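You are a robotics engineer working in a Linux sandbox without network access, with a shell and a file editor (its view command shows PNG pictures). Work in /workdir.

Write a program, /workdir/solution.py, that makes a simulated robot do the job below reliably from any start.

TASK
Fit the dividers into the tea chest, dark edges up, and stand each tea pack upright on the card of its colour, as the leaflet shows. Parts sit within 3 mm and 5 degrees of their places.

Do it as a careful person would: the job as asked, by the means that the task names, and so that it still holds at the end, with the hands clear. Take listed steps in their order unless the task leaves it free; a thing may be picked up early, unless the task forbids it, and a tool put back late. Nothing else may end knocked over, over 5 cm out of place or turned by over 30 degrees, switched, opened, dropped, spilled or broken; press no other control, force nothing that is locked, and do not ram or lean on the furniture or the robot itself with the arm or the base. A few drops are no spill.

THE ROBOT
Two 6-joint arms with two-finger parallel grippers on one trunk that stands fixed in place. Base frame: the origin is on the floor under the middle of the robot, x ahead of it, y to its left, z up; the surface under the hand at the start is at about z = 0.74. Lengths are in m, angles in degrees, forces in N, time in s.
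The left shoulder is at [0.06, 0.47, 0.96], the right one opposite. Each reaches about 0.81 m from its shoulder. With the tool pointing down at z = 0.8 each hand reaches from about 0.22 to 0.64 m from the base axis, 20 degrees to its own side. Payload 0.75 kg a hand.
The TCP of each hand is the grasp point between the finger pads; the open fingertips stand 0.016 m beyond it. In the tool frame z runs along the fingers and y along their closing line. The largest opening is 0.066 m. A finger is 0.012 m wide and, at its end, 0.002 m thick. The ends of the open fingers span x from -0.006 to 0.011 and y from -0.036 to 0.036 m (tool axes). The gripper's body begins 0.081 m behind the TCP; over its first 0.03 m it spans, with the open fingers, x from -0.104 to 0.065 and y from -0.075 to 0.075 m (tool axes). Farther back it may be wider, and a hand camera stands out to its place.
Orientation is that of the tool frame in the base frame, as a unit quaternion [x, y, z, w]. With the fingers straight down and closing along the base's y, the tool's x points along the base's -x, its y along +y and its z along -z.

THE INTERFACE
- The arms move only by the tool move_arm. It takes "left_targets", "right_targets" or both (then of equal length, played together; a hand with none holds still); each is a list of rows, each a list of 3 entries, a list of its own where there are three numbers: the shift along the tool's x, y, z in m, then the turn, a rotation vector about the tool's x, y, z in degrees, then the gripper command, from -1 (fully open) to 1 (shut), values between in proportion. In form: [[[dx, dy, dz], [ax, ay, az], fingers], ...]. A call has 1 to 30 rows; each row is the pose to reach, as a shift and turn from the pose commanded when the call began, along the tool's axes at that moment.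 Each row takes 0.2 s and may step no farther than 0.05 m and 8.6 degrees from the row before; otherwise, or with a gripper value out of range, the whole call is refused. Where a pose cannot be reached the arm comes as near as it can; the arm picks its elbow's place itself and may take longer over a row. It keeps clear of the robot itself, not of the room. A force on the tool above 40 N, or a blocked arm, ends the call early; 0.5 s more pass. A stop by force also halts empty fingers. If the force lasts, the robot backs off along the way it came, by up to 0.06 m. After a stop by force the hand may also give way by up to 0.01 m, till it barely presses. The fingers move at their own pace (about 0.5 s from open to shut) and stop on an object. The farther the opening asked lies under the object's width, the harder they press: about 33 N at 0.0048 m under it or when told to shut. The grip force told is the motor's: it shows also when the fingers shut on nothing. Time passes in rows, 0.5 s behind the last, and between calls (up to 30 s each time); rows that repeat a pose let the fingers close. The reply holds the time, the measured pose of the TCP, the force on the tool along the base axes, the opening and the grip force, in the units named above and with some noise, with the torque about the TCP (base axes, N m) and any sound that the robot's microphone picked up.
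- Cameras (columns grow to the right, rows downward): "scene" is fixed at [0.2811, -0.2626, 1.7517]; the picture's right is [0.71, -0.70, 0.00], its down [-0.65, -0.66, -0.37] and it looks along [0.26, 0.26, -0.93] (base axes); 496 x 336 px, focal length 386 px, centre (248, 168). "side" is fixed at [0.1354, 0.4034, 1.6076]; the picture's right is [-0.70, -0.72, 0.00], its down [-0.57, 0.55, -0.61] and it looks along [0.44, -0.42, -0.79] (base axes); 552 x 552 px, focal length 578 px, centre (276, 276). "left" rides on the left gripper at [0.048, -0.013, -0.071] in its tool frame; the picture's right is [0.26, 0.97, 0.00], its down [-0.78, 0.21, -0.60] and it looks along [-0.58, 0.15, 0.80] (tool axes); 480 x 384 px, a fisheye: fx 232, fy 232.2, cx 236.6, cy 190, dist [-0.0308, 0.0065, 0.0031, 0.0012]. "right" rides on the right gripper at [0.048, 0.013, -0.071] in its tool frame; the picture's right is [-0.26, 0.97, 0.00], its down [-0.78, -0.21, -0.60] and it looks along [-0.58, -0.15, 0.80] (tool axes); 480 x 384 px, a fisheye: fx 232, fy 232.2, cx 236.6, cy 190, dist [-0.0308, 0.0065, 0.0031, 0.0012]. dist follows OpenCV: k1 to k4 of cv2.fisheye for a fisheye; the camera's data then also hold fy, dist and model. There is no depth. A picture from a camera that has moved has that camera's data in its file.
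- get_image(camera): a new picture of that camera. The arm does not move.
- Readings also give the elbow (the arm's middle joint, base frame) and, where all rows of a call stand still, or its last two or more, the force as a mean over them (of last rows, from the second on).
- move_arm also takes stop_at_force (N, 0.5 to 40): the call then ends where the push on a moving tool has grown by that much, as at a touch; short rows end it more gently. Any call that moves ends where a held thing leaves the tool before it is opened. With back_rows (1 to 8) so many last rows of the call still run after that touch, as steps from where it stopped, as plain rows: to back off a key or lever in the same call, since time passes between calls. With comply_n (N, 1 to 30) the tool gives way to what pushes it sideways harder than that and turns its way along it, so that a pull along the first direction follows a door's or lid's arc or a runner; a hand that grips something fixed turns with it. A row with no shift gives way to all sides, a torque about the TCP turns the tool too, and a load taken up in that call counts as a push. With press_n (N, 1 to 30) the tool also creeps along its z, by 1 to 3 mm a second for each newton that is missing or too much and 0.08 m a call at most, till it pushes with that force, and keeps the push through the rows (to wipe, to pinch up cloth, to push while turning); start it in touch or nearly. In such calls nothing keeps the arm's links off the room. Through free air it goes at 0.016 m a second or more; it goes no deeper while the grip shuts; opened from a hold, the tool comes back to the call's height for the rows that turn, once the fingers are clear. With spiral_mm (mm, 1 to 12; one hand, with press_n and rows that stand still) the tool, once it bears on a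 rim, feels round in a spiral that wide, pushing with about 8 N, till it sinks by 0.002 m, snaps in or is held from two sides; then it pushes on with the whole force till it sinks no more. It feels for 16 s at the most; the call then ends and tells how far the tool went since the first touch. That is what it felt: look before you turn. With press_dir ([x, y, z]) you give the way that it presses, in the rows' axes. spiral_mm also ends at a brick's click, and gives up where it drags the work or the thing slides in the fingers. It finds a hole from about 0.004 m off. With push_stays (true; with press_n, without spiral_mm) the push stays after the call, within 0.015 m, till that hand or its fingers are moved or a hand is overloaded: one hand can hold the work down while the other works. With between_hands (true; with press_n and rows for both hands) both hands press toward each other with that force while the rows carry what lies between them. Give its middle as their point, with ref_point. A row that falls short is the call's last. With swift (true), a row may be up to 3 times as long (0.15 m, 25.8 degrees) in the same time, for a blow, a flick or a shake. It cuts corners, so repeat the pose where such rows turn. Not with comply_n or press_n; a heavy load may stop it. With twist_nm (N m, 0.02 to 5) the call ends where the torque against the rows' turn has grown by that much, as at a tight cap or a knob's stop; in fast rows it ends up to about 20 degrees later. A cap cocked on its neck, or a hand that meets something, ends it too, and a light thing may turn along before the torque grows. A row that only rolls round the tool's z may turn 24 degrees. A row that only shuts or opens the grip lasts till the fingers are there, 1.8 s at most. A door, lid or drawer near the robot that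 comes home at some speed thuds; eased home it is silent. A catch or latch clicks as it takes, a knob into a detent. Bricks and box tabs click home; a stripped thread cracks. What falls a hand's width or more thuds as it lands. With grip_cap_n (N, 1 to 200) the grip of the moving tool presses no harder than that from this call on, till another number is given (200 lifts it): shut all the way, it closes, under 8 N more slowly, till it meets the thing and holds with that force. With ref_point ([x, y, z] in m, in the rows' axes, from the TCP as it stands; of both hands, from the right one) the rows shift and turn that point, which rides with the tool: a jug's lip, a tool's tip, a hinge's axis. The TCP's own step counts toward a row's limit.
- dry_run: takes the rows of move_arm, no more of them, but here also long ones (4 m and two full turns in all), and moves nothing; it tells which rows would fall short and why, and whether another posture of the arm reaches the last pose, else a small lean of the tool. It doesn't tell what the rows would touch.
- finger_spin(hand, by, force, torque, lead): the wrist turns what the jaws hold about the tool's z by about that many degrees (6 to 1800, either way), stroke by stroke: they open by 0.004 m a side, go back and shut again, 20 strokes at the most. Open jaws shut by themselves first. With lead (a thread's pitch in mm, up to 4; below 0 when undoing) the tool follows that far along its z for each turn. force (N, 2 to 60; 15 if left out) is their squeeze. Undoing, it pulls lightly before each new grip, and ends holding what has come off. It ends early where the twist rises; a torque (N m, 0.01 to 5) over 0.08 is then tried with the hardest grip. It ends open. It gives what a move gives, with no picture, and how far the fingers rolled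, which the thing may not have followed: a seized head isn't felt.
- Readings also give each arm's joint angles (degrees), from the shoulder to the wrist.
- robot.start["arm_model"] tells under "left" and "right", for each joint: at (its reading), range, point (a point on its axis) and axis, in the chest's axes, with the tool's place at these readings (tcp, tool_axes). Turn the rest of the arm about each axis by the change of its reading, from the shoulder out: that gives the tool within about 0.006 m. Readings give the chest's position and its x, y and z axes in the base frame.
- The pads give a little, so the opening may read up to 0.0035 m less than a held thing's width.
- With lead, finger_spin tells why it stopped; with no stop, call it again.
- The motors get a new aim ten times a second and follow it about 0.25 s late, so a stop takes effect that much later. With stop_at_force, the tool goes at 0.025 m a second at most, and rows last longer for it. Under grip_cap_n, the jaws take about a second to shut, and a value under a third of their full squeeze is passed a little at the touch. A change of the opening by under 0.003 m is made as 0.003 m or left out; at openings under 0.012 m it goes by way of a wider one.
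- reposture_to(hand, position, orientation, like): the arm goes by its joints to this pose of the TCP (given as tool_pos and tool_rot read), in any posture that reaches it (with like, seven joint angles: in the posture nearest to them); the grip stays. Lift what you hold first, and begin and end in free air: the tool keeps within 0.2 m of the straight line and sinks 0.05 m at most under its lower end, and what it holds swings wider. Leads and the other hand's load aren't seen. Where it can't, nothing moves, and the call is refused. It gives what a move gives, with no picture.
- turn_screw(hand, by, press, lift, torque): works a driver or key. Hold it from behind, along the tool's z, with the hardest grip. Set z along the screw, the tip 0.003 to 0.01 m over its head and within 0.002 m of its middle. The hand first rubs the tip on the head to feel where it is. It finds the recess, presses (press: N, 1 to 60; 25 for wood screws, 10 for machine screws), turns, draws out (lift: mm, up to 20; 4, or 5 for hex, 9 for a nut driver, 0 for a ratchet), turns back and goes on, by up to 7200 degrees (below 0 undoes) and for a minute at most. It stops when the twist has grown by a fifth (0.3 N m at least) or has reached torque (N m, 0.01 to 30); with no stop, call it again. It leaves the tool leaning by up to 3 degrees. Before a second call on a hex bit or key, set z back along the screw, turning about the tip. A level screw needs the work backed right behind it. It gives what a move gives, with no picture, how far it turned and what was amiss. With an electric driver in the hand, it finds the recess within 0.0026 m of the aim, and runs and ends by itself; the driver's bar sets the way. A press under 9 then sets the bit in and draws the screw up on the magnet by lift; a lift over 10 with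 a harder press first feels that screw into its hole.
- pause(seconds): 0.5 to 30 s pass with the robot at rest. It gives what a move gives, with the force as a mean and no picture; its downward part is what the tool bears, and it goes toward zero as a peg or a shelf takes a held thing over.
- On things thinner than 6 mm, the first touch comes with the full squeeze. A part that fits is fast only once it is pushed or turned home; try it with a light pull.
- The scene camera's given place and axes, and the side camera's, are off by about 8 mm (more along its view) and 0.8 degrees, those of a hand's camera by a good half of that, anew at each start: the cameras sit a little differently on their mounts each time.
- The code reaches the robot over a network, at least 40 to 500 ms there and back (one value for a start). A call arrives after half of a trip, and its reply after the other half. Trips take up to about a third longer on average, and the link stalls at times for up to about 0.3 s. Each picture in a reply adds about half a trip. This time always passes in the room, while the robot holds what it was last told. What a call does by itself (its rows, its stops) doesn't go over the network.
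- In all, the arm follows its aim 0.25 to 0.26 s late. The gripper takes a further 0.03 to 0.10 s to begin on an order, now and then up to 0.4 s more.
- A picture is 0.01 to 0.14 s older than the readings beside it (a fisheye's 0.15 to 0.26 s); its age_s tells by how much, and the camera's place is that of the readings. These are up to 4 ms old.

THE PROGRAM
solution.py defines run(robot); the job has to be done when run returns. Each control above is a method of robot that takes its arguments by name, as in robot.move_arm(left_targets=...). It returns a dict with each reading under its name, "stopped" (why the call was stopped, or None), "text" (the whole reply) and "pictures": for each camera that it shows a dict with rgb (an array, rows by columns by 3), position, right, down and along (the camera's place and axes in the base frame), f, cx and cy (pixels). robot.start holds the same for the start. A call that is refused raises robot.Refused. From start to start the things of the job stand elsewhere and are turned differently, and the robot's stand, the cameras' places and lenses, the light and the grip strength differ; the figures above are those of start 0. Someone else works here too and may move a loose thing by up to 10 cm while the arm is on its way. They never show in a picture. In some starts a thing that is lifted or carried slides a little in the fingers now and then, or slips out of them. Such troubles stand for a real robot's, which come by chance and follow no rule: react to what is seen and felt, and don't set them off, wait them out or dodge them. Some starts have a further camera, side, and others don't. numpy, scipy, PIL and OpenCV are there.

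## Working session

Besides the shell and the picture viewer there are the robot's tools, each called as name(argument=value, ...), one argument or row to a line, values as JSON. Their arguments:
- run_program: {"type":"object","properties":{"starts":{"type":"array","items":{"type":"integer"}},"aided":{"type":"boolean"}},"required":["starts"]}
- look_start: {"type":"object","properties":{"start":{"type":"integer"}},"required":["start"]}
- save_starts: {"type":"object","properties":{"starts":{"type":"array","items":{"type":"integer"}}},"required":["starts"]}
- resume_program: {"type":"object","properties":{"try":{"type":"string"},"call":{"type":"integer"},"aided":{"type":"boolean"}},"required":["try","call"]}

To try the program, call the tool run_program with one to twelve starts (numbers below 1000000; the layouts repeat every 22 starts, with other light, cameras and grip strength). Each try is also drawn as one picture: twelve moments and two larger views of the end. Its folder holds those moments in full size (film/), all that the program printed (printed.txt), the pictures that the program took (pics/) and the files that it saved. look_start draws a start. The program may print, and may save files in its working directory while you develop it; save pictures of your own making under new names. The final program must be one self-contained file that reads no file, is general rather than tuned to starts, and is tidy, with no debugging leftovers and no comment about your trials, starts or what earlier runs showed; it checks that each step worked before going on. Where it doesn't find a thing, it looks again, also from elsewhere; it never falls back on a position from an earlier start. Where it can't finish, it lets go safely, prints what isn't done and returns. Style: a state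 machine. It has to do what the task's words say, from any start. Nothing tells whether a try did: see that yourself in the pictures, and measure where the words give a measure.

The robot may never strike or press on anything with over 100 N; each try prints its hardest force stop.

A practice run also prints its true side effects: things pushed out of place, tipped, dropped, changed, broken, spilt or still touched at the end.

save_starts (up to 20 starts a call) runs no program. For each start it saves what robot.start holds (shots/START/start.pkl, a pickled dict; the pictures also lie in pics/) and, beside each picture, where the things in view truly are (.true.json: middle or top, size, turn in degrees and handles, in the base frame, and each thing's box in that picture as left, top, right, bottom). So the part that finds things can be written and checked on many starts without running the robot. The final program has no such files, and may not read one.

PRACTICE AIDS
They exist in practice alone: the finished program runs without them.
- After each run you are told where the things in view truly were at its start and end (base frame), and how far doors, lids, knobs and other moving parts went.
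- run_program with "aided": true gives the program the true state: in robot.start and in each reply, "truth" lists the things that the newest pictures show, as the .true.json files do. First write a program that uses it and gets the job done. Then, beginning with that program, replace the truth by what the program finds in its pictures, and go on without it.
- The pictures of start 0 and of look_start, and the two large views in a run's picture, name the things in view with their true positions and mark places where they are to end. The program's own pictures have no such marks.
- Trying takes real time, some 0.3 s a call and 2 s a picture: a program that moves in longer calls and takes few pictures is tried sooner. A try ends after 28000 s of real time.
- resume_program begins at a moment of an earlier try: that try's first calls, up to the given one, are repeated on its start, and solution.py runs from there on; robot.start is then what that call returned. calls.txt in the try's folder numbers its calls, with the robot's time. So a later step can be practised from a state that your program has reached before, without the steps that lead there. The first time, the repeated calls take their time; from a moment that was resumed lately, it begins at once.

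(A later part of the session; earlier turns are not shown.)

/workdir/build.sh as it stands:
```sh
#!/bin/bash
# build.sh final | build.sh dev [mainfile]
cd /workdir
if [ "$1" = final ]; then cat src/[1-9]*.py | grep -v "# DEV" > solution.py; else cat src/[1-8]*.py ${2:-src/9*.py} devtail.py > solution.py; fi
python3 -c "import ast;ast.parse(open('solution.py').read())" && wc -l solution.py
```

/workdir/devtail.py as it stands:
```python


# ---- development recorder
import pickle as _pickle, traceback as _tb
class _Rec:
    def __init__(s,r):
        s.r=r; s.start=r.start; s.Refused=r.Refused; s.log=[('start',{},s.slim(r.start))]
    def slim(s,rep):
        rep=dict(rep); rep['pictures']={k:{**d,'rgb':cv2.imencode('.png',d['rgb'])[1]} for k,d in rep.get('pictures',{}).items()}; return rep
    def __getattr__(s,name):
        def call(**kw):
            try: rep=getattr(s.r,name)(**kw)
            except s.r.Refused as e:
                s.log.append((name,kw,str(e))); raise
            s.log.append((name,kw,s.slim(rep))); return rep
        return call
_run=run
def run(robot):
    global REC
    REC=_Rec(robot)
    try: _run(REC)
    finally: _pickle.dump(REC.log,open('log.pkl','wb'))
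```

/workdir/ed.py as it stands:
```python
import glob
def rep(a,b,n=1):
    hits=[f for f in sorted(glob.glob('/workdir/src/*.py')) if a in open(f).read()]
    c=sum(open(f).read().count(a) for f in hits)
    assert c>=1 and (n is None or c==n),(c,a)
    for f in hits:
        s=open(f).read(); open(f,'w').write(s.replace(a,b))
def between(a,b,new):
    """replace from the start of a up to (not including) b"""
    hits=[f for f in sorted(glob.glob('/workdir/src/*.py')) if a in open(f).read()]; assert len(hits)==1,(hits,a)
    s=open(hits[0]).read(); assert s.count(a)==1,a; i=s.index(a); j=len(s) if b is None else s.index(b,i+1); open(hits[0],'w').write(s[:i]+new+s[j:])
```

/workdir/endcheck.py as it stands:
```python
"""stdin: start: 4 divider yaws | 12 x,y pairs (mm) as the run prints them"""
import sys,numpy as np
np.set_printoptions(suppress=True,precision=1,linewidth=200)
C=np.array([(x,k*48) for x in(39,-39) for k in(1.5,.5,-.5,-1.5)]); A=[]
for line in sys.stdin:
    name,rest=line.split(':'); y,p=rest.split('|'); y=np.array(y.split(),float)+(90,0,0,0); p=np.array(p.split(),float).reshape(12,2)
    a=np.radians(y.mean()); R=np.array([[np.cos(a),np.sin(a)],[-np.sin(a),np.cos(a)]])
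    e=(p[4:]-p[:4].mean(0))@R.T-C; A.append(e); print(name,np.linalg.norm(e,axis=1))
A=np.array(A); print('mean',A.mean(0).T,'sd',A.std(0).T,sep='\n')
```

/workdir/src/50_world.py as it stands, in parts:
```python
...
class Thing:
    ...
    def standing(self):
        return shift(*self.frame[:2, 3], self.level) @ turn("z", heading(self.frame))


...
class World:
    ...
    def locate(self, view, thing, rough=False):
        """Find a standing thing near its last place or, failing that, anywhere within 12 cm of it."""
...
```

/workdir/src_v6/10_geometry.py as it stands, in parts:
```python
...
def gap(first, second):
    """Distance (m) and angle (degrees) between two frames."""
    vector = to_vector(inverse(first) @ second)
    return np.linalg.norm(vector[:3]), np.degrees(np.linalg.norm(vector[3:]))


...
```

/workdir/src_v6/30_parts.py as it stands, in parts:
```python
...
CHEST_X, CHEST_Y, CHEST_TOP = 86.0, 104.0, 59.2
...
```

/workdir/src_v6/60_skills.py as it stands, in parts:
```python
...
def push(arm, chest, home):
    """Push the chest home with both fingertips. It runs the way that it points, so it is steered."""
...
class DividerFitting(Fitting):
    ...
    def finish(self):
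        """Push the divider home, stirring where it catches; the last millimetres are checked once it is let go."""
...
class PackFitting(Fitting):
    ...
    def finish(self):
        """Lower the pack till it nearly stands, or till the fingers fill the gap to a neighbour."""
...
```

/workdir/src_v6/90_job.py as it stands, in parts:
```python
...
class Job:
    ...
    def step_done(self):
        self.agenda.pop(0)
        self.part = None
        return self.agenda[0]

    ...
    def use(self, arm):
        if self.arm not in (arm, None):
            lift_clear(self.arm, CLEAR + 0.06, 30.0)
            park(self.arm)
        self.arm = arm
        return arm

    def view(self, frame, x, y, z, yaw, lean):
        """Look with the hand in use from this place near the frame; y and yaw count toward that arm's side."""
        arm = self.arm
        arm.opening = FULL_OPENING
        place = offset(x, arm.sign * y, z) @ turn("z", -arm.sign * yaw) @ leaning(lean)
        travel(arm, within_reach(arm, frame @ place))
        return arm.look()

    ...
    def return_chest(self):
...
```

run_program(
  starts=[121,122,123,124,125,126,127,128,129,130,131,132],
)

```text
start 121: the program ran to its end; ended at 660 s after 422 calls; force stops 0; side effects: none; picture: runs/044_start121/film.png
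truly, at the start (base frame, m): long divider middle [0.602, 0.33, 0.773], turned -87.0 degrees; short divider middle [0.422, 0.321, 0.773], turned -87.0 degrees; short divider middle [0.482, 0.324, 0.773], turned -87.0 degrees; short divider middle [0.542, 0.327, 0.773], turned -87.0 degrees; black tea pack middle [0.56, -0.344, 0.785], turned -87.0 degrees; blue tea pack middle [0.453, -0.183, 0.785], turned -91.0 degrees; green tea pack middle [0.659, -0.259, 0.785], turned -91.0 degrees; yellow tea pack middle [0.458, -0.347, 0.785], turned -88.0 degrees; red tea pack middle [0.555, -0.18, 0.785], turned -90.0 degrees; orange tea pack middle [0.657, -0.177, 0.785], turned -89.0 degrees; purple tea pack middle [0.455, -0.265, 0.785], turned -86.0 degrees; white tea pack middle [0.557, -0.262, 0.785], turned -85.0 degrees; tea chest middle [0.502, 0.03, 0.77], turned -87.0 degrees; divider holder middle [0.512, 0.326, 0.753], turned -87.0 degrees; divider tray middle [0.532, 0.327, 0.746], turned -87.0 degrees; tea tray middle [0.557, -0.262, 0.746], turned -88.0 degrees
truly, at the end (base frame, m): long divider middle [0.495, 0.023, 0.774], turned -75.0 degrees; short divider middle [0.483, 0.07, 0.774], turned 15.0 degrees; short divider middle [0.508, -0.024, 0.774], turned 15.0 degrees; short divider middle [0.496, 0.023, 0.774], turned 15.0 degrees; black tea pack middle [0.514, 0.102, 0.792], turned -75.0 degrees; blue tea pack middle [0.527, 0.057, 0.792], turned -75.0 degrees; green tea pack middle [0.538, 0.009, 0.792], turned -75.0 degrees; yellow tea pack middle [0.551, -0.037, 0.792], turned -75.0 degrees; red tea pack middle [0.438, 0.083, 0.792], turned -74.0 degrees; orange tea pack middle [0.452, 0.035, 0.792], turned -74.0 degrees; purple tea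 pack middle [0.463, -0.011, 0.792], turned -77.0 degrees; white tea pack middle [0.476, -0.057, 0.792], turned -76.0 degrees; cocoa drink box middle [0.243, -0.78, 0.757], turned 5.0 degrees; raisin box middle [0.368, -0.773, 0.75], turned 1.0 degrees; breakfast tray middle [0.408, 0.796, 0.749], turned -87.0 degrees; cheese pack middle [0.483, -0.767, 0.75], turned 4.0 degrees

start 122: the program ran to its end; ended at 691 s after 479 calls; force stops 0; side effects: none; picture: runs/044_start122/film.png
truly, at the start (base frame, m): long divider middle [0.628, 0.263, 0.773], turned -93.0 degrees; short divider middle [0.448, 0.273, 0.773], turned -93.0 degrees; short divider middle [0.508, 0.27, 0.773], turned -93.0 degrees; short divider middle [0.568, 0.267, 0.773], turned -93.0 degrees; black tea pack middle [0.523, -0.404, 0.785], turned -92.0 degrees; blue tea pack middle [0.429, -0.235, 0.785], turned -96.0 degrees; green tea pack middle [0.629, -0.327, 0.785], turned -96.0 degrees; yellow tea pack middle [0.421, -0.399, 0.785], turned -93.0 degrees; red tea pack middle [0.531, -0.24, 0.785], turned -95.0 degrees; orange tea pack middle [0.633, -0.246, 0.785], turned -94.0 degrees; purple tea pack middle [0.425, -0.317, 0.785], turned -91.0 degrees; white tea pack middle [0.551, -0.334, 0.785], turned -167.0 degrees; tea chest middle [0.497, -0.025, 0.77], turned -93.0 degrees; tea tray middle [0.527, -0.322, 0.746], turned -93.0 degrees; divider holder middle [0.538, 0.268, 0.753], turned -93.0 degrees; divider tray middle [0.558, 0.267, 0.746], turned -93.0 degrees
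truly, at the end (base frame, m): long divider middle [0.495, -0.021, 0.774], turned -90.0 degrees; short divider middle [0.494, 0.027, 0.774], turned 0.0 degrees; short divider middle [0.495, -0.069, 0.774], turned 0.0 degrees; short divider middle [0.495, -0.021, 0.774], turned 0.0 degrees; black tea pack middle [0.534, 0.051, 0.792], turned -90.0 degrees; blue tea pack middle [0.535, 0.003, 0.792], turned -90.0 degrees; green tea pack middle [0.535, -0.046, 0.792], turned -90.0 degrees; yellow tea pack middle [0.534, -0.094, 0.792], turned -91.0 degrees; red tea pack middle [0.456, 0.049, 0.792], turned -90.0 degrees; orange tea pack middle [0.456, 0.003, 0.792], turned -90.0 degrees; purple tea pack middle [0.455, -0.045, 0.792], turned -90.0 degrees; white tea pack middle [0.455, -0.093, 0.792], turned -90.0 degrees; cocoa drink box middle [0.156, -0.803, 0.757], turned -1.0 degrees; raisin box middle [0.281, -0.81, 0.75], turned -5.0 degrees; cheese pack middle [0.396, -0.816, 0.75], turned -2.0 degrees; breakfast tray middle [0.483, 0.747, 0.749], turned -93.0 degrees

start 123: the program ran to its end; ended at 752 s after 507 calls; force stops 0; side effects: none; picture: runs/044_start123/film.png
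truly, at the start (base frame, m): long divider middle [0.639, 0.325, 0.773], turned -90.0 degrees; short divider middle [0.459, 0.326, 0.773], turned -90.0 degrees; short divider middle [0.519, 0.326, 0.773], turned -90.0 degrees; short divider middle [0.579, 0.326, 0.773], turned -90.0 degrees; black tea pack middle [0.574, -0.383, 0.785], turned -89.0 degrees; blue tea pack middle [0.472, -0.219, 0.785], turned -93.0 degrees; green tea pack middle [0.676, -0.301, 0.785], turned -93.0 degrees; yellow tea pack middle [0.472, -0.383, 0.785], turned -90.0 degrees; red tea pack middle [0.574, -0.219, 0.785], turned -92.0 degrees; orange tea pack middle [0.676, -0.219, 0.785], turned -91.0 degrees; purple tea pack middle [0.472, -0.301, 0.785], turned -88.0 degrees; white tea pack middle [0.574, -0.301, 0.785], turned -87.0 degrees; tea chest middle [0.529, -0.006, 0.77], turned -90.0 degrees
truly, at the end (base frame, m): long divider middle [0.528, -0.01, 0.774], turned -86.0 degrees; short divider middle [0.525, 0.038, 0.774], turned 4.0 degrees; short divider middle [0.531, -0.058, 0.774], turned 4.0 degrees; short divider middle [0.528, -0.01, 0.774], turned 4.0 degrees; black tea pack middle [0.563, 0.064, 0.792], turned -86.0 degrees; blue tea pack middle [0.567, 0.016, 0.792], turned -86.0 degrees; green tea pack middle [0.569, -0.032, 0.792], turned -86.0 degrees; yellow tea pack middle [0.571, -0.079, 0.792], turned -86.0 degrees; red tea pack middle [0.483, 0.058, 0.792], turned -86.0 degrees; orange tea pack middle [0.486, 0.012, 0.792], turned -85.0 degrees; purple tea pack middle [0.49, -0.037, 0.792], turned -86.0 degrees; white tea pack middle [0.493, -0.084, 0.792], turned -87.0 degrees; cocoa drink box middle [0.228, -0.8, 0.757], turned 2.0 degrees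; raisin box middle [0.353, -0.801, 0.75], turned -2.0 degrees; cheese pack middle [0.468, -0.801, 0.75], turned 1.0 degrees; breakfast tray middle [0.476, 0.764, 0.749], turned -90.0 degrees
pick_part: the right arm stopped: stopped in row 9 (right hand): the held thing left the tool; the commanded pose is now the measured one

start 124: the program ran to its end; ended at 795 s after 424 calls; force stops 0; side effects: none; picture: runs/044_start124/film.png
truly, at the start (base frame, m): long divider middle [0.607, 0.258, 0.773], turned -81.0 degrees; short divider middle [0.429, 0.23, 0.773], turned -81.0 degrees; short divider middle [0.489, 0.239, 0.773], turned -81.0 degrees; short divider middle [0.548, 0.249, 0.773], turned -81.0 degrees; black tea pack middle [0.645, -0.454, 0.785], turned -80.0 degrees; blue tea pack middle [0.52, -0.307, 0.785], turned -84.0 degrees; green tea pack middle [0.734, -0.357, 0.785], turned -84.0 degrees; yellow tea pack middle [0.545, -0.469, 0.785], turned -81.0 degrees; red tea pack middle [0.621, -0.292, 0.785], turned -83.0 degrees; orange tea pack middle [0.722, -0.276, 0.785], turned -82.0 degrees; purple tea pack middle [0.532, -0.388, 0.785], turned -79.0 degrees; white tea pack middle [0.639, -0.388, 0.785], turned 93.0 degrees; tea chest middle [0.544, -0.088, 0.77], turned -81.0 degrees; tea tray middle [0.633, -0.373, 0.746], turned -81.0 degrees; divider holder middle [0.518, 0.244, 0.753], turned -81.0 degrees; divider tray middle [0.538, 0.247, 0.746], turned -81.0 degrees
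truly, at the end (base frame, m): long divider middle [0.549, -0.062, 0.774], turned -101.0 degrees; short divider middle [0.558, -0.015, 0.774], turned -11.0 degrees; short divider middle [0.54, -0.109, 0.774], turned -11.0 degrees; short divider middle [0.549, -0.063, 0.774], turned -11.0 degrees; black tea pack middle [0.6, 0.001, 0.792], turned -101.0 degrees; blue tea pack middle [0.592, -0.046, 0.792], turned -99.0 degrees; green tea pack middle [0.584, -0.092, 0.792], turned -102.0 degrees; yellow tea pack middle [0.572, -0.14, 0.792], turned -101.0 degrees; red tea pack middle [0.524, 0.015, 0.792], turned -100.0 degrees; orange tea pack middle [0.514, -0.032, 0.792], turned -101.0 degrees; purple tea pack middle [0.505, -0.079, 0.792], turned -101.0 degrees; white tea pack middle [0.496, -0.126, 0.792], turned 79.0 degrees; breakfast tray middle [0.374, 0.665, 0.749], turned -81.0 degrees; cocoa drink box middle [0.367, -0.919, 0.757], turned 11.0 degrees
Not done: the chest is not back where it stood.

start 125: the program ran to its end; ended at 734 s after 451 calls; force stops 0; side effects: none; picture: runs/044_start125/film.png
truly, at the start (base frame, m): long divider middle [0.63, 0.307, 0.773], turned -91.0 degrees; short divider middle [0.45, 0.31, 0.773], turned -91.0 degrees; short divider middle [0.51, 0.309, 0.773], turned -91.0 degrees; short divider middle [0.57, 0.308, 0.773], turned -91.0 degrees; black tea pack middle [0.53, -0.398, 0.785], turned -92.0 degrees; blue tea pack middle [0.437, -0.229, 0.785], turned -96.0 degrees; green tea pack middle [0.636, -0.322, 0.785], turned -96.0 degrees; yellow tea pack middle [0.428, -0.393, 0.785], turned -93.0 degrees; red tea pack middle [0.538, -0.235, 0.785], turned -95.0 degrees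; orange tea pack middle [0.64, -0.24, 0.785], turned -94.0 degrees; purple tea pack middle [0.432, -0.311, 0.785], turned -91.0 degrees; white tea pack middle [0.541, -0.325, 0.785], turned 96.0 degrees; divider holder middle [0.54, 0.308, 0.753], turned -91.0 degrees; divider tray middle [0.56, 0.308, 0.746], turned -91.0 degrees; raisin box middle [0.287, -0.804, 0.75], turned -5.0 degrees; tea chest middle [0.505, -0.02, 0.77], turned -93.0 degrees
truly, at the end (base frame, m): long divider middle [0.502, -0.016, 0.774], turned -89.0 degrees; short divider middle [0.501, 0.033, 0.774], turned 1.0 degrees; short divider middle [0.503, -0.064, 0.774], turned 1.0 degrees; short divider middle [0.502, -0.017, 0.774], turned 1.0 degrees; black tea pack middle [0.541, 0.058, 0.792], turned -89.0 degrees; blue tea pack middle [0.541, 0.01, 0.792], turned -89.0 degrees; green tea pack middle [0.542, -0.039, 0.792], turned -89.0 degrees; yellow tea pack middle [0.541, -0.088, 0.792], turned -89.0 degrees; red tea pack middle [0.461, 0.055, 0.792], turned -89.0 degrees; orange tea pack middle [0.463, 0.008, 0.792], turned -89.0 degrees; purple tea pack middle [0.463, -0.041, 0.792], turned -89.0 degrees; white tea pack middle [0.463, -0.088, 0.792], turned 90.0 degrees; cocoa drink box middle [0.163, -0.797, 0.757], turned -1.0 degrees; raisin box middle [0.287, -0.804, 0.75], turned -5.0 degrees; cheese pack middle [0.402, -0.81, 0.75], turned -2.0 degrees; breakfast tray middle [0.492, 0.752, 0.749], turned -93.0 degrees

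start 126: the program ran to its end; ended at 659 s after 417 calls; force stops 0; side effects: none; picture: runs/044_start126/film.png
truly, at the start (base frame, m): long divider middle [0.615, 0.227, 0.773], turned -91.0 degrees; short divider middle [0.435, 0.229, 0.773], turned -91.0 degrees; short divider middle [0.495, 0.228, 0.773], turned -91.0 degrees; short divider middle [0.555, 0.227, 0.773], turned -91.0 degrees; black tea pack middle [0.539, -0.444, 0.785], turned -90.0 degrees; blue tea pack middle [0.438, -0.279, 0.785], turned -94.0 degrees; green tea pack middle [0.641, -0.364, 0.785], turned -94.0 degrees; yellow tea pack middle [0.437, -0.443, 0.785], turned -91.0 degrees; red tea pack middle [0.54, -0.28, 0.785], turned -93.0 degrees; orange tea pack middle [0.642, -0.282, 0.785], turned -92.0 degrees; purple tea pack middle [0.437, -0.361, 0.785], turned -89.0 degrees; white tea pack middle [0.548, -0.347, 0.785], turned -102.0 degrees; tea chest middle [0.497, -0.067, 0.77], turned -91.0 degrees; tea tray middle [0.539, -0.362, 0.746], turned -91.0 degrees; divider holder middle [0.525, 0.228, 0.753], turned -91.0 degrees; divider tray middle [0.545, 0.227, 0.746], turned -91.0 degrees
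truly, at the end (base frame, m): long divider middle [0.495, -0.051, 0.774], turned -106.0 degrees; short divider middle [0.508, -0.005, 0.774], turned -16.0 degrees; short divider middle [0.482, -0.097, 0.774], turned -16.0 degrees; short divider middle [0.495, -0.051, 0.774], turned -15.0 degrees; black tea pack middle [0.553, 0.007, 0.792], turned -106.0 degrees; blue tea pack middle [0.539, -0.039, 0.792], turned -105.0 degrees; green tea pack middle [0.526, -0.084, 0.792], turned -106.0 degrees; yellow tea pack middle [0.511, -0.13, 0.792], turned -106.0 degrees; red tea pack middle [0.478, 0.028, 0.792], turned -106.0 degrees; orange tea pack middle [0.464, -0.018, 0.792], turned -106.0 degrees; purple tea pack middle [0.451, -0.063, 0.792], turned -106.0 degrees; white tea pack middle [0.436, -0.109, 0.792], turned -106.0 degrees; cocoa drink box middle [0.189, -0.859, 0.757], turned 1.0 degrees; raisin box middle [0.314, -0.86, 0.75], turned -3.0 degrees; breakfast tray middle [0.45, 0.703, 0.749], turned -91.0 degrees; cheese pack middle [0.429, -0.861, 0.75], turned 0.0 degrees

start 127: the program ran to its end; ended at 837 s after 453 calls; force stops 0; side effects: none; picture: runs/044_start127/film.png
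truly, at the start (base frame, m): long divider middle [0.698, 0.231, 0.773], turned -106.0 degrees; short divider middle [0.525, 0.281, 0.773], turned -106.0 degrees; short divider middle [0.583, 0.264, 0.773], turned -106.0 degrees; short divider middle [0.641, 0.248, 0.773], turned -106.0 degrees; black tea pack middle [0.46, -0.368, 0.785], turned -107.0 degrees; blue tea pack middle [0.413, -0.181, 0.785], turned -111.0 degrees; green tea pack middle [0.582, -0.322, 0.785], turned -111.0 degrees; yellow tea pack middle [0.363, -0.337, 0.785], turned -108.0 degrees; red tea pack middle [0.51, -0.212, 0.785], turned -110.0 degrees; orange tea pack middle [0.607, -0.244, 0.785], turned -109.0 degrees; purple tea pack middle [0.388, -0.259, 0.785], turned -106.0 degrees; white tea pack middle [0.479, -0.301, 0.785], turned 71.0 degrees; tea tray middle [0.485, -0.29, 0.746], turned -108.0 degrees; tea chest middle [0.527, 0.003, 0.77], turned -105.0 degrees; breakfast tray middle [0.672, 0.761, 0.749], turned -105.0 degrees
truly, at the end (base frame, m): long divider middle [0.525, 0.003, 0.774], turned -87.0 degrees; short divider middle [0.523, 0.051, 0.774], turned 3.0 degrees; short divider middle [0.527, -0.045, 0.774], turned 3.0 degrees; short divider middle [0.525, 0.003, 0.774], turned 3.0 degrees; black tea pack middle [0.56, 0.077, 0.792], turned -87.0 degrees; blue tea pack middle [0.561, 0.029, 0.792], turned -87.0 degrees; green tea pack middle [0.565, -0.019, 0.792], turned -87.0 degrees; yellow tea pack middle [0.567, -0.066, 0.792], turned -88.0 degrees; red tea pack middle [0.481, 0.073, 0.792], turned -86.0 degrees; orange tea pack middle [0.484, 0.026, 0.792], turned -87.0 degrees; purple tea pack middle [0.487, -0.022, 0.792], turned -86.0 degrees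; white tea pack middle [0.49, -0.07, 0.792], turned 93.0 degrees; raisin box middle [0.154, -0.721, 0.75], turned -17.0 degrees; cheese pack middle [0.265, -0.75, 0.75], turned -14.0 degrees; cocoa drink box middle [0.033, -0.689, 0.757], turned -13.0 degrees

start 128: the program ran to its end; ended at 746 s after 407 calls; force stops 0; side effects: none; picture: runs/044_start128/film.png
truly, at the start (base frame, m): long divider middle [0.609, 0.248, 0.773], turned -89.0 degrees; short divider middle [0.429, 0.243, 0.773], turned -89.0 degrees; short divider middle [0.489, 0.245, 0.773], turned -89.0 degrees; short divider middle [0.549, 0.247, 0.773], turned -89.0 degrees; black tea pack middle [0.552, -0.451, 0.785], turned -89.0 degrees; blue tea pack middle [0.449, -0.288, 0.785], turned -93.0 degrees; green tea pack middle [0.654, -0.369, 0.785], turned -93.0 degrees; yellow tea pack middle [0.45, -0.452, 0.785], turned -90.0 degrees; red tea pack middle [0.551, -0.287, 0.785], turned -92.0 degrees; orange tea pack middle [0.653, -0.287, 0.785], turned -91.0 degrees; purple tea pack middle [0.45, -0.37, 0.785], turned -88.0 degrees; white tea pack middle [0.552, -0.369, 0.785], turned -87.0 degrees; tea chest middle [0.505, -0.074, 0.77], turned -90.0 degrees; divider holder middle [0.519, 0.246, 0.753], turned -89.0 degrees; divider tray middle [0.539, 0.246, 0.746], turned -89.0 degrees; tea tray middle [0.552, -0.369, 0.746], turned -90.0 degrees
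truly, at the end (base frame, m): long divider middle [0.503, -0.059, 0.774], turned -107.0 degrees; short divider middle [0.517, -0.013, 0.774], turned -17.0 degrees; short divider middle [0.488, -0.105, 0.774], turned -17.0 degrees; short divider middle [0.503, -0.058, 0.774], turned -17.0 degrees; black tea pack middle [0.561, -0.003, 0.792], turned -107.0 degrees; blue tea pack middle [0.548, -0.048, 0.792], turned -107.0 degrees; green tea pack middle [0.534, -0.093, 0.792], turned -108.0 degrees; yellow tea pack middle [0.518, -0.138, 0.792], turned -109.0 degrees; red tea pack middle [0.486, 0.021, 0.792], turned -106.0 degrees; orange tea pack middle [0.474, -0.023, 0.792], turned -106.0 degrees; purple tea pack middle [0.458, -0.07, 0.792], turned -107.0 degrees; white tea pack middle [0.443, -0.115, 0.792], turned -107.0 degrees; cocoa drink box middle [0.209, -0.871, 0.757], turned 2.0 degrees; breakfast tray middle [0.446, 0.695, 0.749], turned -90.0 degrees; raisin box middle [0.334, -0.87, 0.75], turned -2.0 degrees

start 129: the program ran to its end; ended at 643 s after 440 calls; force stops 0; side effects: none; picture: runs/044_start129/film.png
truly, at the start (base frame, m): long divider middle [0.66, 0.284, 0.773], turned -97.0 degrees; short divider middle [0.481, 0.306, 0.773], turned -97.0 degrees; short divider middle [0.541, 0.299, 0.773], turned -97.0 degrees; short divider middle [0.6, 0.291, 0.773], turned -97.0 degrees; black tea pack middle [0.537, -0.412, 0.785], turned -94.0 degrees; blue tea pack middle [0.45, -0.24, 0.785], turned -98.0 degrees; green tea pack middle [0.646, -0.339, 0.785], turned -98.0 degrees; yellow tea pack middle [0.436, -0.403, 0.785], turned -95.0 degrees; red tea pack middle [0.551, -0.248, 0.785],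 turned -97.0 degrees; orange tea pack middle [0.653, -0.257, 0.785], turned -96.0 degrees; purple tea pack middle [0.443, -0.321, 0.785], turned -93.0 degrees; white tea pack middle [0.544, -0.33, 0.785], turned -92.0 degrees; tea chest middle [0.524, -0.032, 0.77], turned -95.0 degrees; tea tray middle [0.544, -0.33, 0.746], turned -95.0 degrees
truly, at the end (base frame, m): long divider middle [0.523, -0.024, 0.774], turned -93.0 degrees; short divider middle [0.526, 0.023, 0.774], turned -3.0 degrees; short divider middle [0.52, -0.073, 0.774], turned -3.0 degrees; short divider middle [0.523, -0.025, 0.774], turned -3.0 degrees; black tea pack middle [0.565, 0.045, 0.792], turned -93.0 degrees; blue tea pack middle [0.563, -0.002, 0.792], turned -93.0 degrees; green tea pack middle [0.56, -0.05, 0.792], turned -92.0 degrees; yellow tea pack middle [0.558, -0.098, 0.792], turned -93.0 degrees; red tea pack middle [0.487, 0.049, 0.792], turned -93.0 degrees; orange tea pack middle [0.486, 0.002, 0.792], turned -93.0 degrees; purple tea pack middle [0.482, -0.046, 0.792], turned -94.0 degrees; white tea pack middle [0.479, -0.095, 0.792], turned -95.0 degrees; cocoa drink box middle [0.158, -0.799, 0.757], turned -3.0 degrees; raisin box middle [0.283, -0.81, 0.75], turned -7.0 degrees; cheese pack middle [0.397, -0.819, 0.75], turned -4.0 degrees; breakfast tray middle [0.535, 0.74, 0.749], turned -95.0 degrees

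start 130: the program ran to its end; ended at 645 s after 440 calls; force stops 0; side effects: none; picture: runs/044_start130/film.png
truly, at the start (base frame, m): long divider middle [0.654, 0.265, 0.773], turned -94.0 degrees; short divider middle [0.474, 0.279, 0.773], turned -94.0 degrees; short divider middle [0.534, 0.274, 0.773], turned -94.0 degrees; short divider middle [0.594, 0.27, 0.773], turned -94.0 degrees; black tea pack middle [0.515, -0.41, 0.785], turned -95.0 degrees; blue tea pack middle [0.432, -0.236, 0.785], turned -99.0 degrees; green tea pack middle [0.626, -0.34, 0.785], turned -99.0 degrees; yellow tea pack middle [0.414, -0.399, 0.785], turned -96.0 degrees; red tea pack middle [0.533, -0.247, 0.785], turned -98.0 degrees; orange tea pack middle [0.635, -0.259, 0.785], turned -97.0 degrees; purple tea pack middle [0.423, -0.317, 0.785], turned -94.0 degrees; white tea pack middle [0.524, -0.329, 0.785], turned -93.0 degrees; tea chest middle [0.513, -0.031, 0.77], turned -96.0 degrees; divider holder middle [0.564, 0.272, 0.753], turned -94.0 degrees; tea tray middle [0.524, -0.329, 0.746], turned -96.0 degrees; divider tray middle [0.584, 0.271, 0.746], turned -94.0 degrees
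truly, at the end (base frame, m): long divider middle [0.513, -0.027, 0.774], turned -92.0 degrees; short divider middle [0.514, 0.021, 0.774], turned -2.0 degrees; short divider middle [0.512, -0.075, 0.774], turned -2.0 degrees; short divider middle [0.513, -0.027, 0.774], turned -2.0 degrees; black tea pack middle [0.555, 0.044, 0.792], turned -92.0 degrees; blue tea pack middle [0.552, -0.004, 0.792], turned -92.0 degrees; green tea pack middle [0.551, -0.052, 0.792], turned -92.0 degrees; yellow tea pack middle [0.549, -0.099, 0.792], turned -92.0 degrees; red tea pack middle [0.476, 0.047, 0.792], turned -92.0 degrees; orange tea pack middle [0.475, -0.002, 0.792], turned -92.0 degrees; purple tea pack middle [0.472, -0.049, 0.792], turned -91.0 degrees; white tea pack middle [0.471, -0.097, 0.792], turned -92.0 degrees; raisin box middle [0.249, -0.801, 0.75], turned -8.0 degrees; cocoa drink box middle [0.125, -0.787, 0.757], turned -4.0 degrees; cheese pack middle [0.364, -0.814, 0.75], turned -5.0 degrees; breakfast tray middle [0.545, 0.741, 0.749], turned -96.0 degrees

start 131: the program ran to its end; ended at 799 s after 482 calls; force stops 0; side effects: none; picture: runs/044_start131/film.png
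truly, at the start (base frame, m): long divider middle [0.688, 0.26, 0.773], turned -99.0 degrees; short divider middle [0.51, 0.288, 0.773], turned -99.0 degrees; short divider middle [0.57, 0.278, 0.773], turned -99.0 degrees; short divider middle [0.629, 0.269, 0.773], turned -99.0 degrees; black tea pack middle [0.509, -0.36, 0.785], turned -99.0 degrees; blue tea pack middle [0.439, -0.18, 0.785], turned -103.0 degrees; green tea pack middle [0.625, -0.298, 0.785], turned -103.0 degrees; yellow tea pack middle [0.409, -0.342, 0.785], turned -100.0 degrees; red tea pack middle [0.539, -0.199, 0.785], turned -102.0 degrees; orange tea pack middle [0.639, -0.217, 0.785], turned -101.0 degrees; purple tea pack middle [0.424, -0.261, 0.785], turned -98.0 degrees; white tea pack middle [0.536, -0.267, 0.785], turned -85.0 degrees; tea chest middle [0.533, 0.019, 0.77], turned -100.0 degrees; divider holder middle [0.599, 0.274, 0.753], turned -99.0 degrees; divider tray middle [0.619, 0.271, 0.746], turned -99.0 degrees; tea tray middle [0.524, -0.28, 0.746], turned -100.0 degrees
truly, at the end (base frame, m): long divider middle [0.529, 0.022, 0.774], turned -85.0 degrees; short divider middle [0.525, 0.07, 0.774], turned 5.0 degrees; short divider middle [0.533, -0.026, 0.774], turned 5.0 degrees; short divider middle [0.529, 0.022, 0.774], turned 5.0 degrees; black tea pack middle [0.561, 0.096, 0.792], turned -85.0 degrees; blue tea pack middle [0.566, 0.049, 0.792], turned -85.0 degrees; green tea pack middle [0.57, 0.001, 0.792], turned -85.0 degrees; yellow tea pack middle [0.573, -0.046, 0.792], turned -85.0 degrees; red tea pack middle [0.484, 0.089, 0.792], turned -85.0 degrees; orange tea pack middle [0.488, 0.043, 0.792], turned -84.0 degrees; purple tea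 pack middle [0.492, -0.005, 0.792], turned -85.0 degrees; white tea pack middle [0.497, -0.053, 0.792], turned -84.0 degrees; raisin box middle [0.218, -0.732, 0.75], turned -12.0 degrees; cocoa drink box middle [0.095, -0.709, 0.757], turned -8.0 degrees; cheese pack middle [0.331, -0.752, 0.75], turned -9.0 degrees
pick_part: the right arm stopped: stopped in row 8 (right hand): the held thing left the tool; the commanded pose is now the measured one

start 132: the program ran to its end; ended at 676 s after 439 calls; force stops 0; side effects: none; picture: runs/044_start132/film.png
truly, at the start (base frame, m): long divider middle [0.591, 0.281, 0.773], turned -82.0 degrees; short divider middle [0.412, 0.257, 0.773], turned -82.0 degrees; short divider middle [0.472, 0.265, 0.773], turned -82.0 degrees; short divider middle [0.531, 0.273, 0.773], turned -82.0 degrees; black tea pack middle [0.608, -0.383, 0.785], turned -82.0 degrees; blue tea pack middle [0.486, -0.233, 0.785], turned -86.0 degrees; green tea pack middle [0.699, -0.288, 0.785], turned -86.0 degrees; yellow tea pack middle [0.507, -0.396, 0.785], turned -83.0 degrees; red tea pack middle [0.587, -0.22, 0.785], turned -85.0 degrees; orange tea pack middle [0.689, -0.207, 0.785], turned -84.0 degrees; purple tea pack middle [0.497, -0.314, 0.785], turned -81.0 degrees; white tea pack middle [0.618, -0.302, 0.785], turned -94.0 degrees; cocoa drink box middle [0.319, -0.841, 0.757], turned 9.0 degrees; raisin box middle [0.443, -0.825, 0.75], turned 5.0 degrees; divider holder middle [0.502, 0.269, 0.753], turned -82.0 degrees; divider tray middle [0.521, 0.271, 0.746], turned -82.0 degrees
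truly, at the end (base frame, m): long divider middle [0.516, -0.015, 0.774], turned -89.0 degrees; short divider middle [0.516, 0.033, 0.774], turned 1.0 degrees; short divider middle [0.517, -0.063, 0.774], turned 1.0 degrees; short divider middle [0.517, -0.015, 0.774], turned 1.0 degrees; black tea pack middle [0.553, 0.058, 0.792], turned -90.0 degrees; blue tea pack middle [0.554, 0.01, 0.792], turned -89.0 degrees; green tea pack middle [0.555, -0.039, 0.792], turned -90.0 degrees; yellow tea pack middle [0.556, -0.086, 0.792], turned -89.0 degrees; red tea pack middle [0.475, 0.057, 0.792], turned -88.0 degrees; orange tea pack middle [0.477, 0.009, 0.792], turned -89.0 degrees; purple tea pack middle [0.477, -0.04, 0.792], turned -90.0 degrees; white tea pack middle [0.477, -0.087, 0.792], turned -90.0 degrees; breakfast tray middle [0.363, 0.742, 0.749], turned -83.0 degrees; cocoa drink box middle [0.319, -0.841, 0.757], turned 9.0 degrees; raisin box middle [0.443, -0.825, 0.75], turned 5.0 degrees
```

```bash
cd /workdir && python3 endcheck.py <<'EOF'
121: -75 15 15 15 | 495 23 483 70 508 -24 496 23 514 102 527 57 538 9 551 -37 438 83 452 35 463 -11 476 -57
122: -90 0 0 0 | 495 -21 494 27 495 -69 495 -21 534 51 535 3 535 -46 534 -94 456 49 456 3 455 -45 455 -93
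123: -86 4 4 4 | 528 -10 525 38 531 -58 528 -10 563 64 567 16 569 -32 571 -79 483 58 486 12 490 -37 493 -84
124: -101 -11 -11 -11 | 549 -62 558 -15 540 -109 549 -63 600 1 592 -46 584 -92 572 -140 524 15 514 -32 505 -79 496 -126
125: -89 1 1 1 | 502 -16 501 33 503 -64 502 -17 541 58 541 10 542 -39 541 -88 461 55 463 8 463 -41 463 -88
126: -106 -16 -16 -15 | 495 -51 508 -5 482 -97 495 -51 553 7 539 -39 526 -84 511 -130 478 28 464 -18 451 -63 436 -109
127: -87 3 3 3 | 525 3 523 51 527 -45 525 3 560 77 561 29 565 -19 567 -66 481 73 484 26 487 -22 490 -70
128: -107 -17 -17 -17 | 503 -59 517 -13 488 -105 503 -58 561 -3 548 -48 534 -93 518 -138 486 21 474 -23 458 -70 443 -115
129: -93 -3 -3 -3 | 523 -24 526 23 520 -73 523 -25 565 45 563 -2 560 -50 558 -98 487 49 486 2 482 -46 479 -95
130: -92 -2 -2 -2 | 513 -27 514 21 512 -75 513 -27 555 44 552 -4 551 -52 549 -99 476 47 475 -2 472 -49 471 -97
131: -85 5 5 5 | 529 22 525 70 533 -26 529 22 561 96 566 49 570 1 573 -46 484 89 488 43 492 -5 497 -53
132: -89 1 1 1 | 516 -15 516 33 517 -63 517 -15 553 58 554 10 555 -39 556 -86 475 57 477 9 477 -40 477 -87
EOF
tail -22 runs/044_start124/calls.txt | cut -c1-200
```

```text
121 [0.8 0.7 1.7 1.  1.3 1.2 1.3 0.6]
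122 [0.2 1.2 1.6 1.  2.  0.2 0.8 0.8]
123 [1.2 1.9 0.9 0.9 1.5 1.6 0.8 1.2]
124 [1.  0.2 1.8 1.6 1.  1.5 1.3 1.1]
125 [1.8 1.4 0.7 1.4 0.8 0.8 0.5 1.4]
126 [1.2 0.5 0.7 2.2 1.3 0.7 0.5 2. ]
127 [0.2 1.7 0.2 1.1 1.3 1.3 1.1 1. ]
128 [1.7 1.2 1.  1.4 0.7 2.1 0.5 1.8]
129 [0.7 0.8 1.  0.7 0.8 1.  1.  1.3]
130 [0.7 0.9 0.4 1.4 0.9 0.4 1.3 0.8]
131 [1.3 0.4 0.5 1.2 1.3 0.5 0.4 0.6]
132 [1.3 1.1 1.1 0.8 1.4 0.7 1.  1.9]
mean
[[ 0.   0.1  0.  -0.9 -0.5 -0.  -0.7 -0.9]
 [-0.2  0.1  0.   0.2 -0.4  0.3  0.1  0.3]]
sd
[[0.8 0.9 0.8 0.6 0.7 0.7 0.4 0.7]
 [0.7 0.6 0.7 0.6 0.8 0.9 0.5 0.5]]
403 736.4 s get_image
404 738.9 s move_arm
405 739.3 s get_image
406 745.0 s move_arm
407 746.9 s move_arm
408 753.9 s move_arm
409 755.4 s move_arm
410 758.5 s move_arm
411 760.7 s move_arm
412 761.0 s get_image
413 766.8 s move_arm
414 768.5 s move_arm
415 771.2 s move_arm
416 774.5 s move_arm
417 776.6 s move_arm
418 777.0 s get_image
419 782.7 s move_arm
420 784.7 s move_arm
421 787.4 s move_arm
422 790.4 s move_arm
423 792.0 s move_arm
424 795.0 s reposture_to
```

View /workdir/runs/044_start124/film.png

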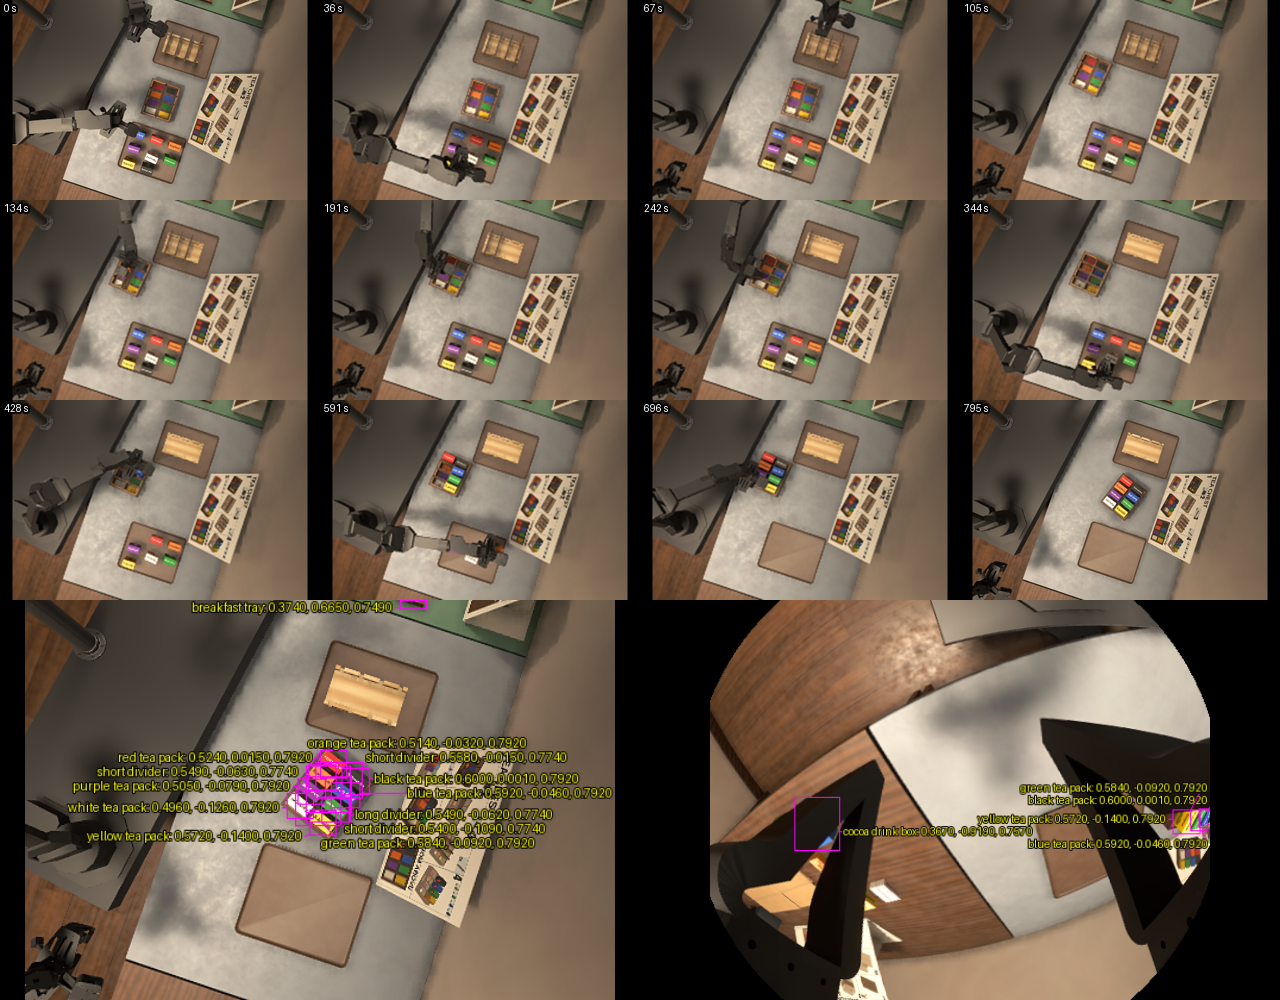

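```bash
cd /workdir && cat > /tmp/p.py <<'EOF'
from ed import *
between("    def return_chest(self):","    def finish(self):\n        self.use(None)",'''    def return_chest(self):
        chest = self.world.chest
        if chest in self.homes:
            self.use(self.left if self.homes[chest][1, 3] > -0.01 else self.right)
            self.world.locate(self.view(chest.standing(), -CHEST_X - 20, 0, 140, 0, 15), chest)
            if np.less(gap(chest.standing(), self.homes[chest]), (0.035, 27)).all():
                del self.homes[chest]
            elif self.adjustments[chest] < 3:
                return self.push_chest
        return self.step_done()

    def push_chest(self):
        chest = self.world.chest
        self.adjustments[chest] += 1
        push(self.arm, chest, self.homes[chest])
        return self.return_chest

''')
EOF
PYTHONPATH=. python3 /tmp/p.py && ./build.sh dev && python3 -c "import solution"
```

```text
1869 solution.py
```

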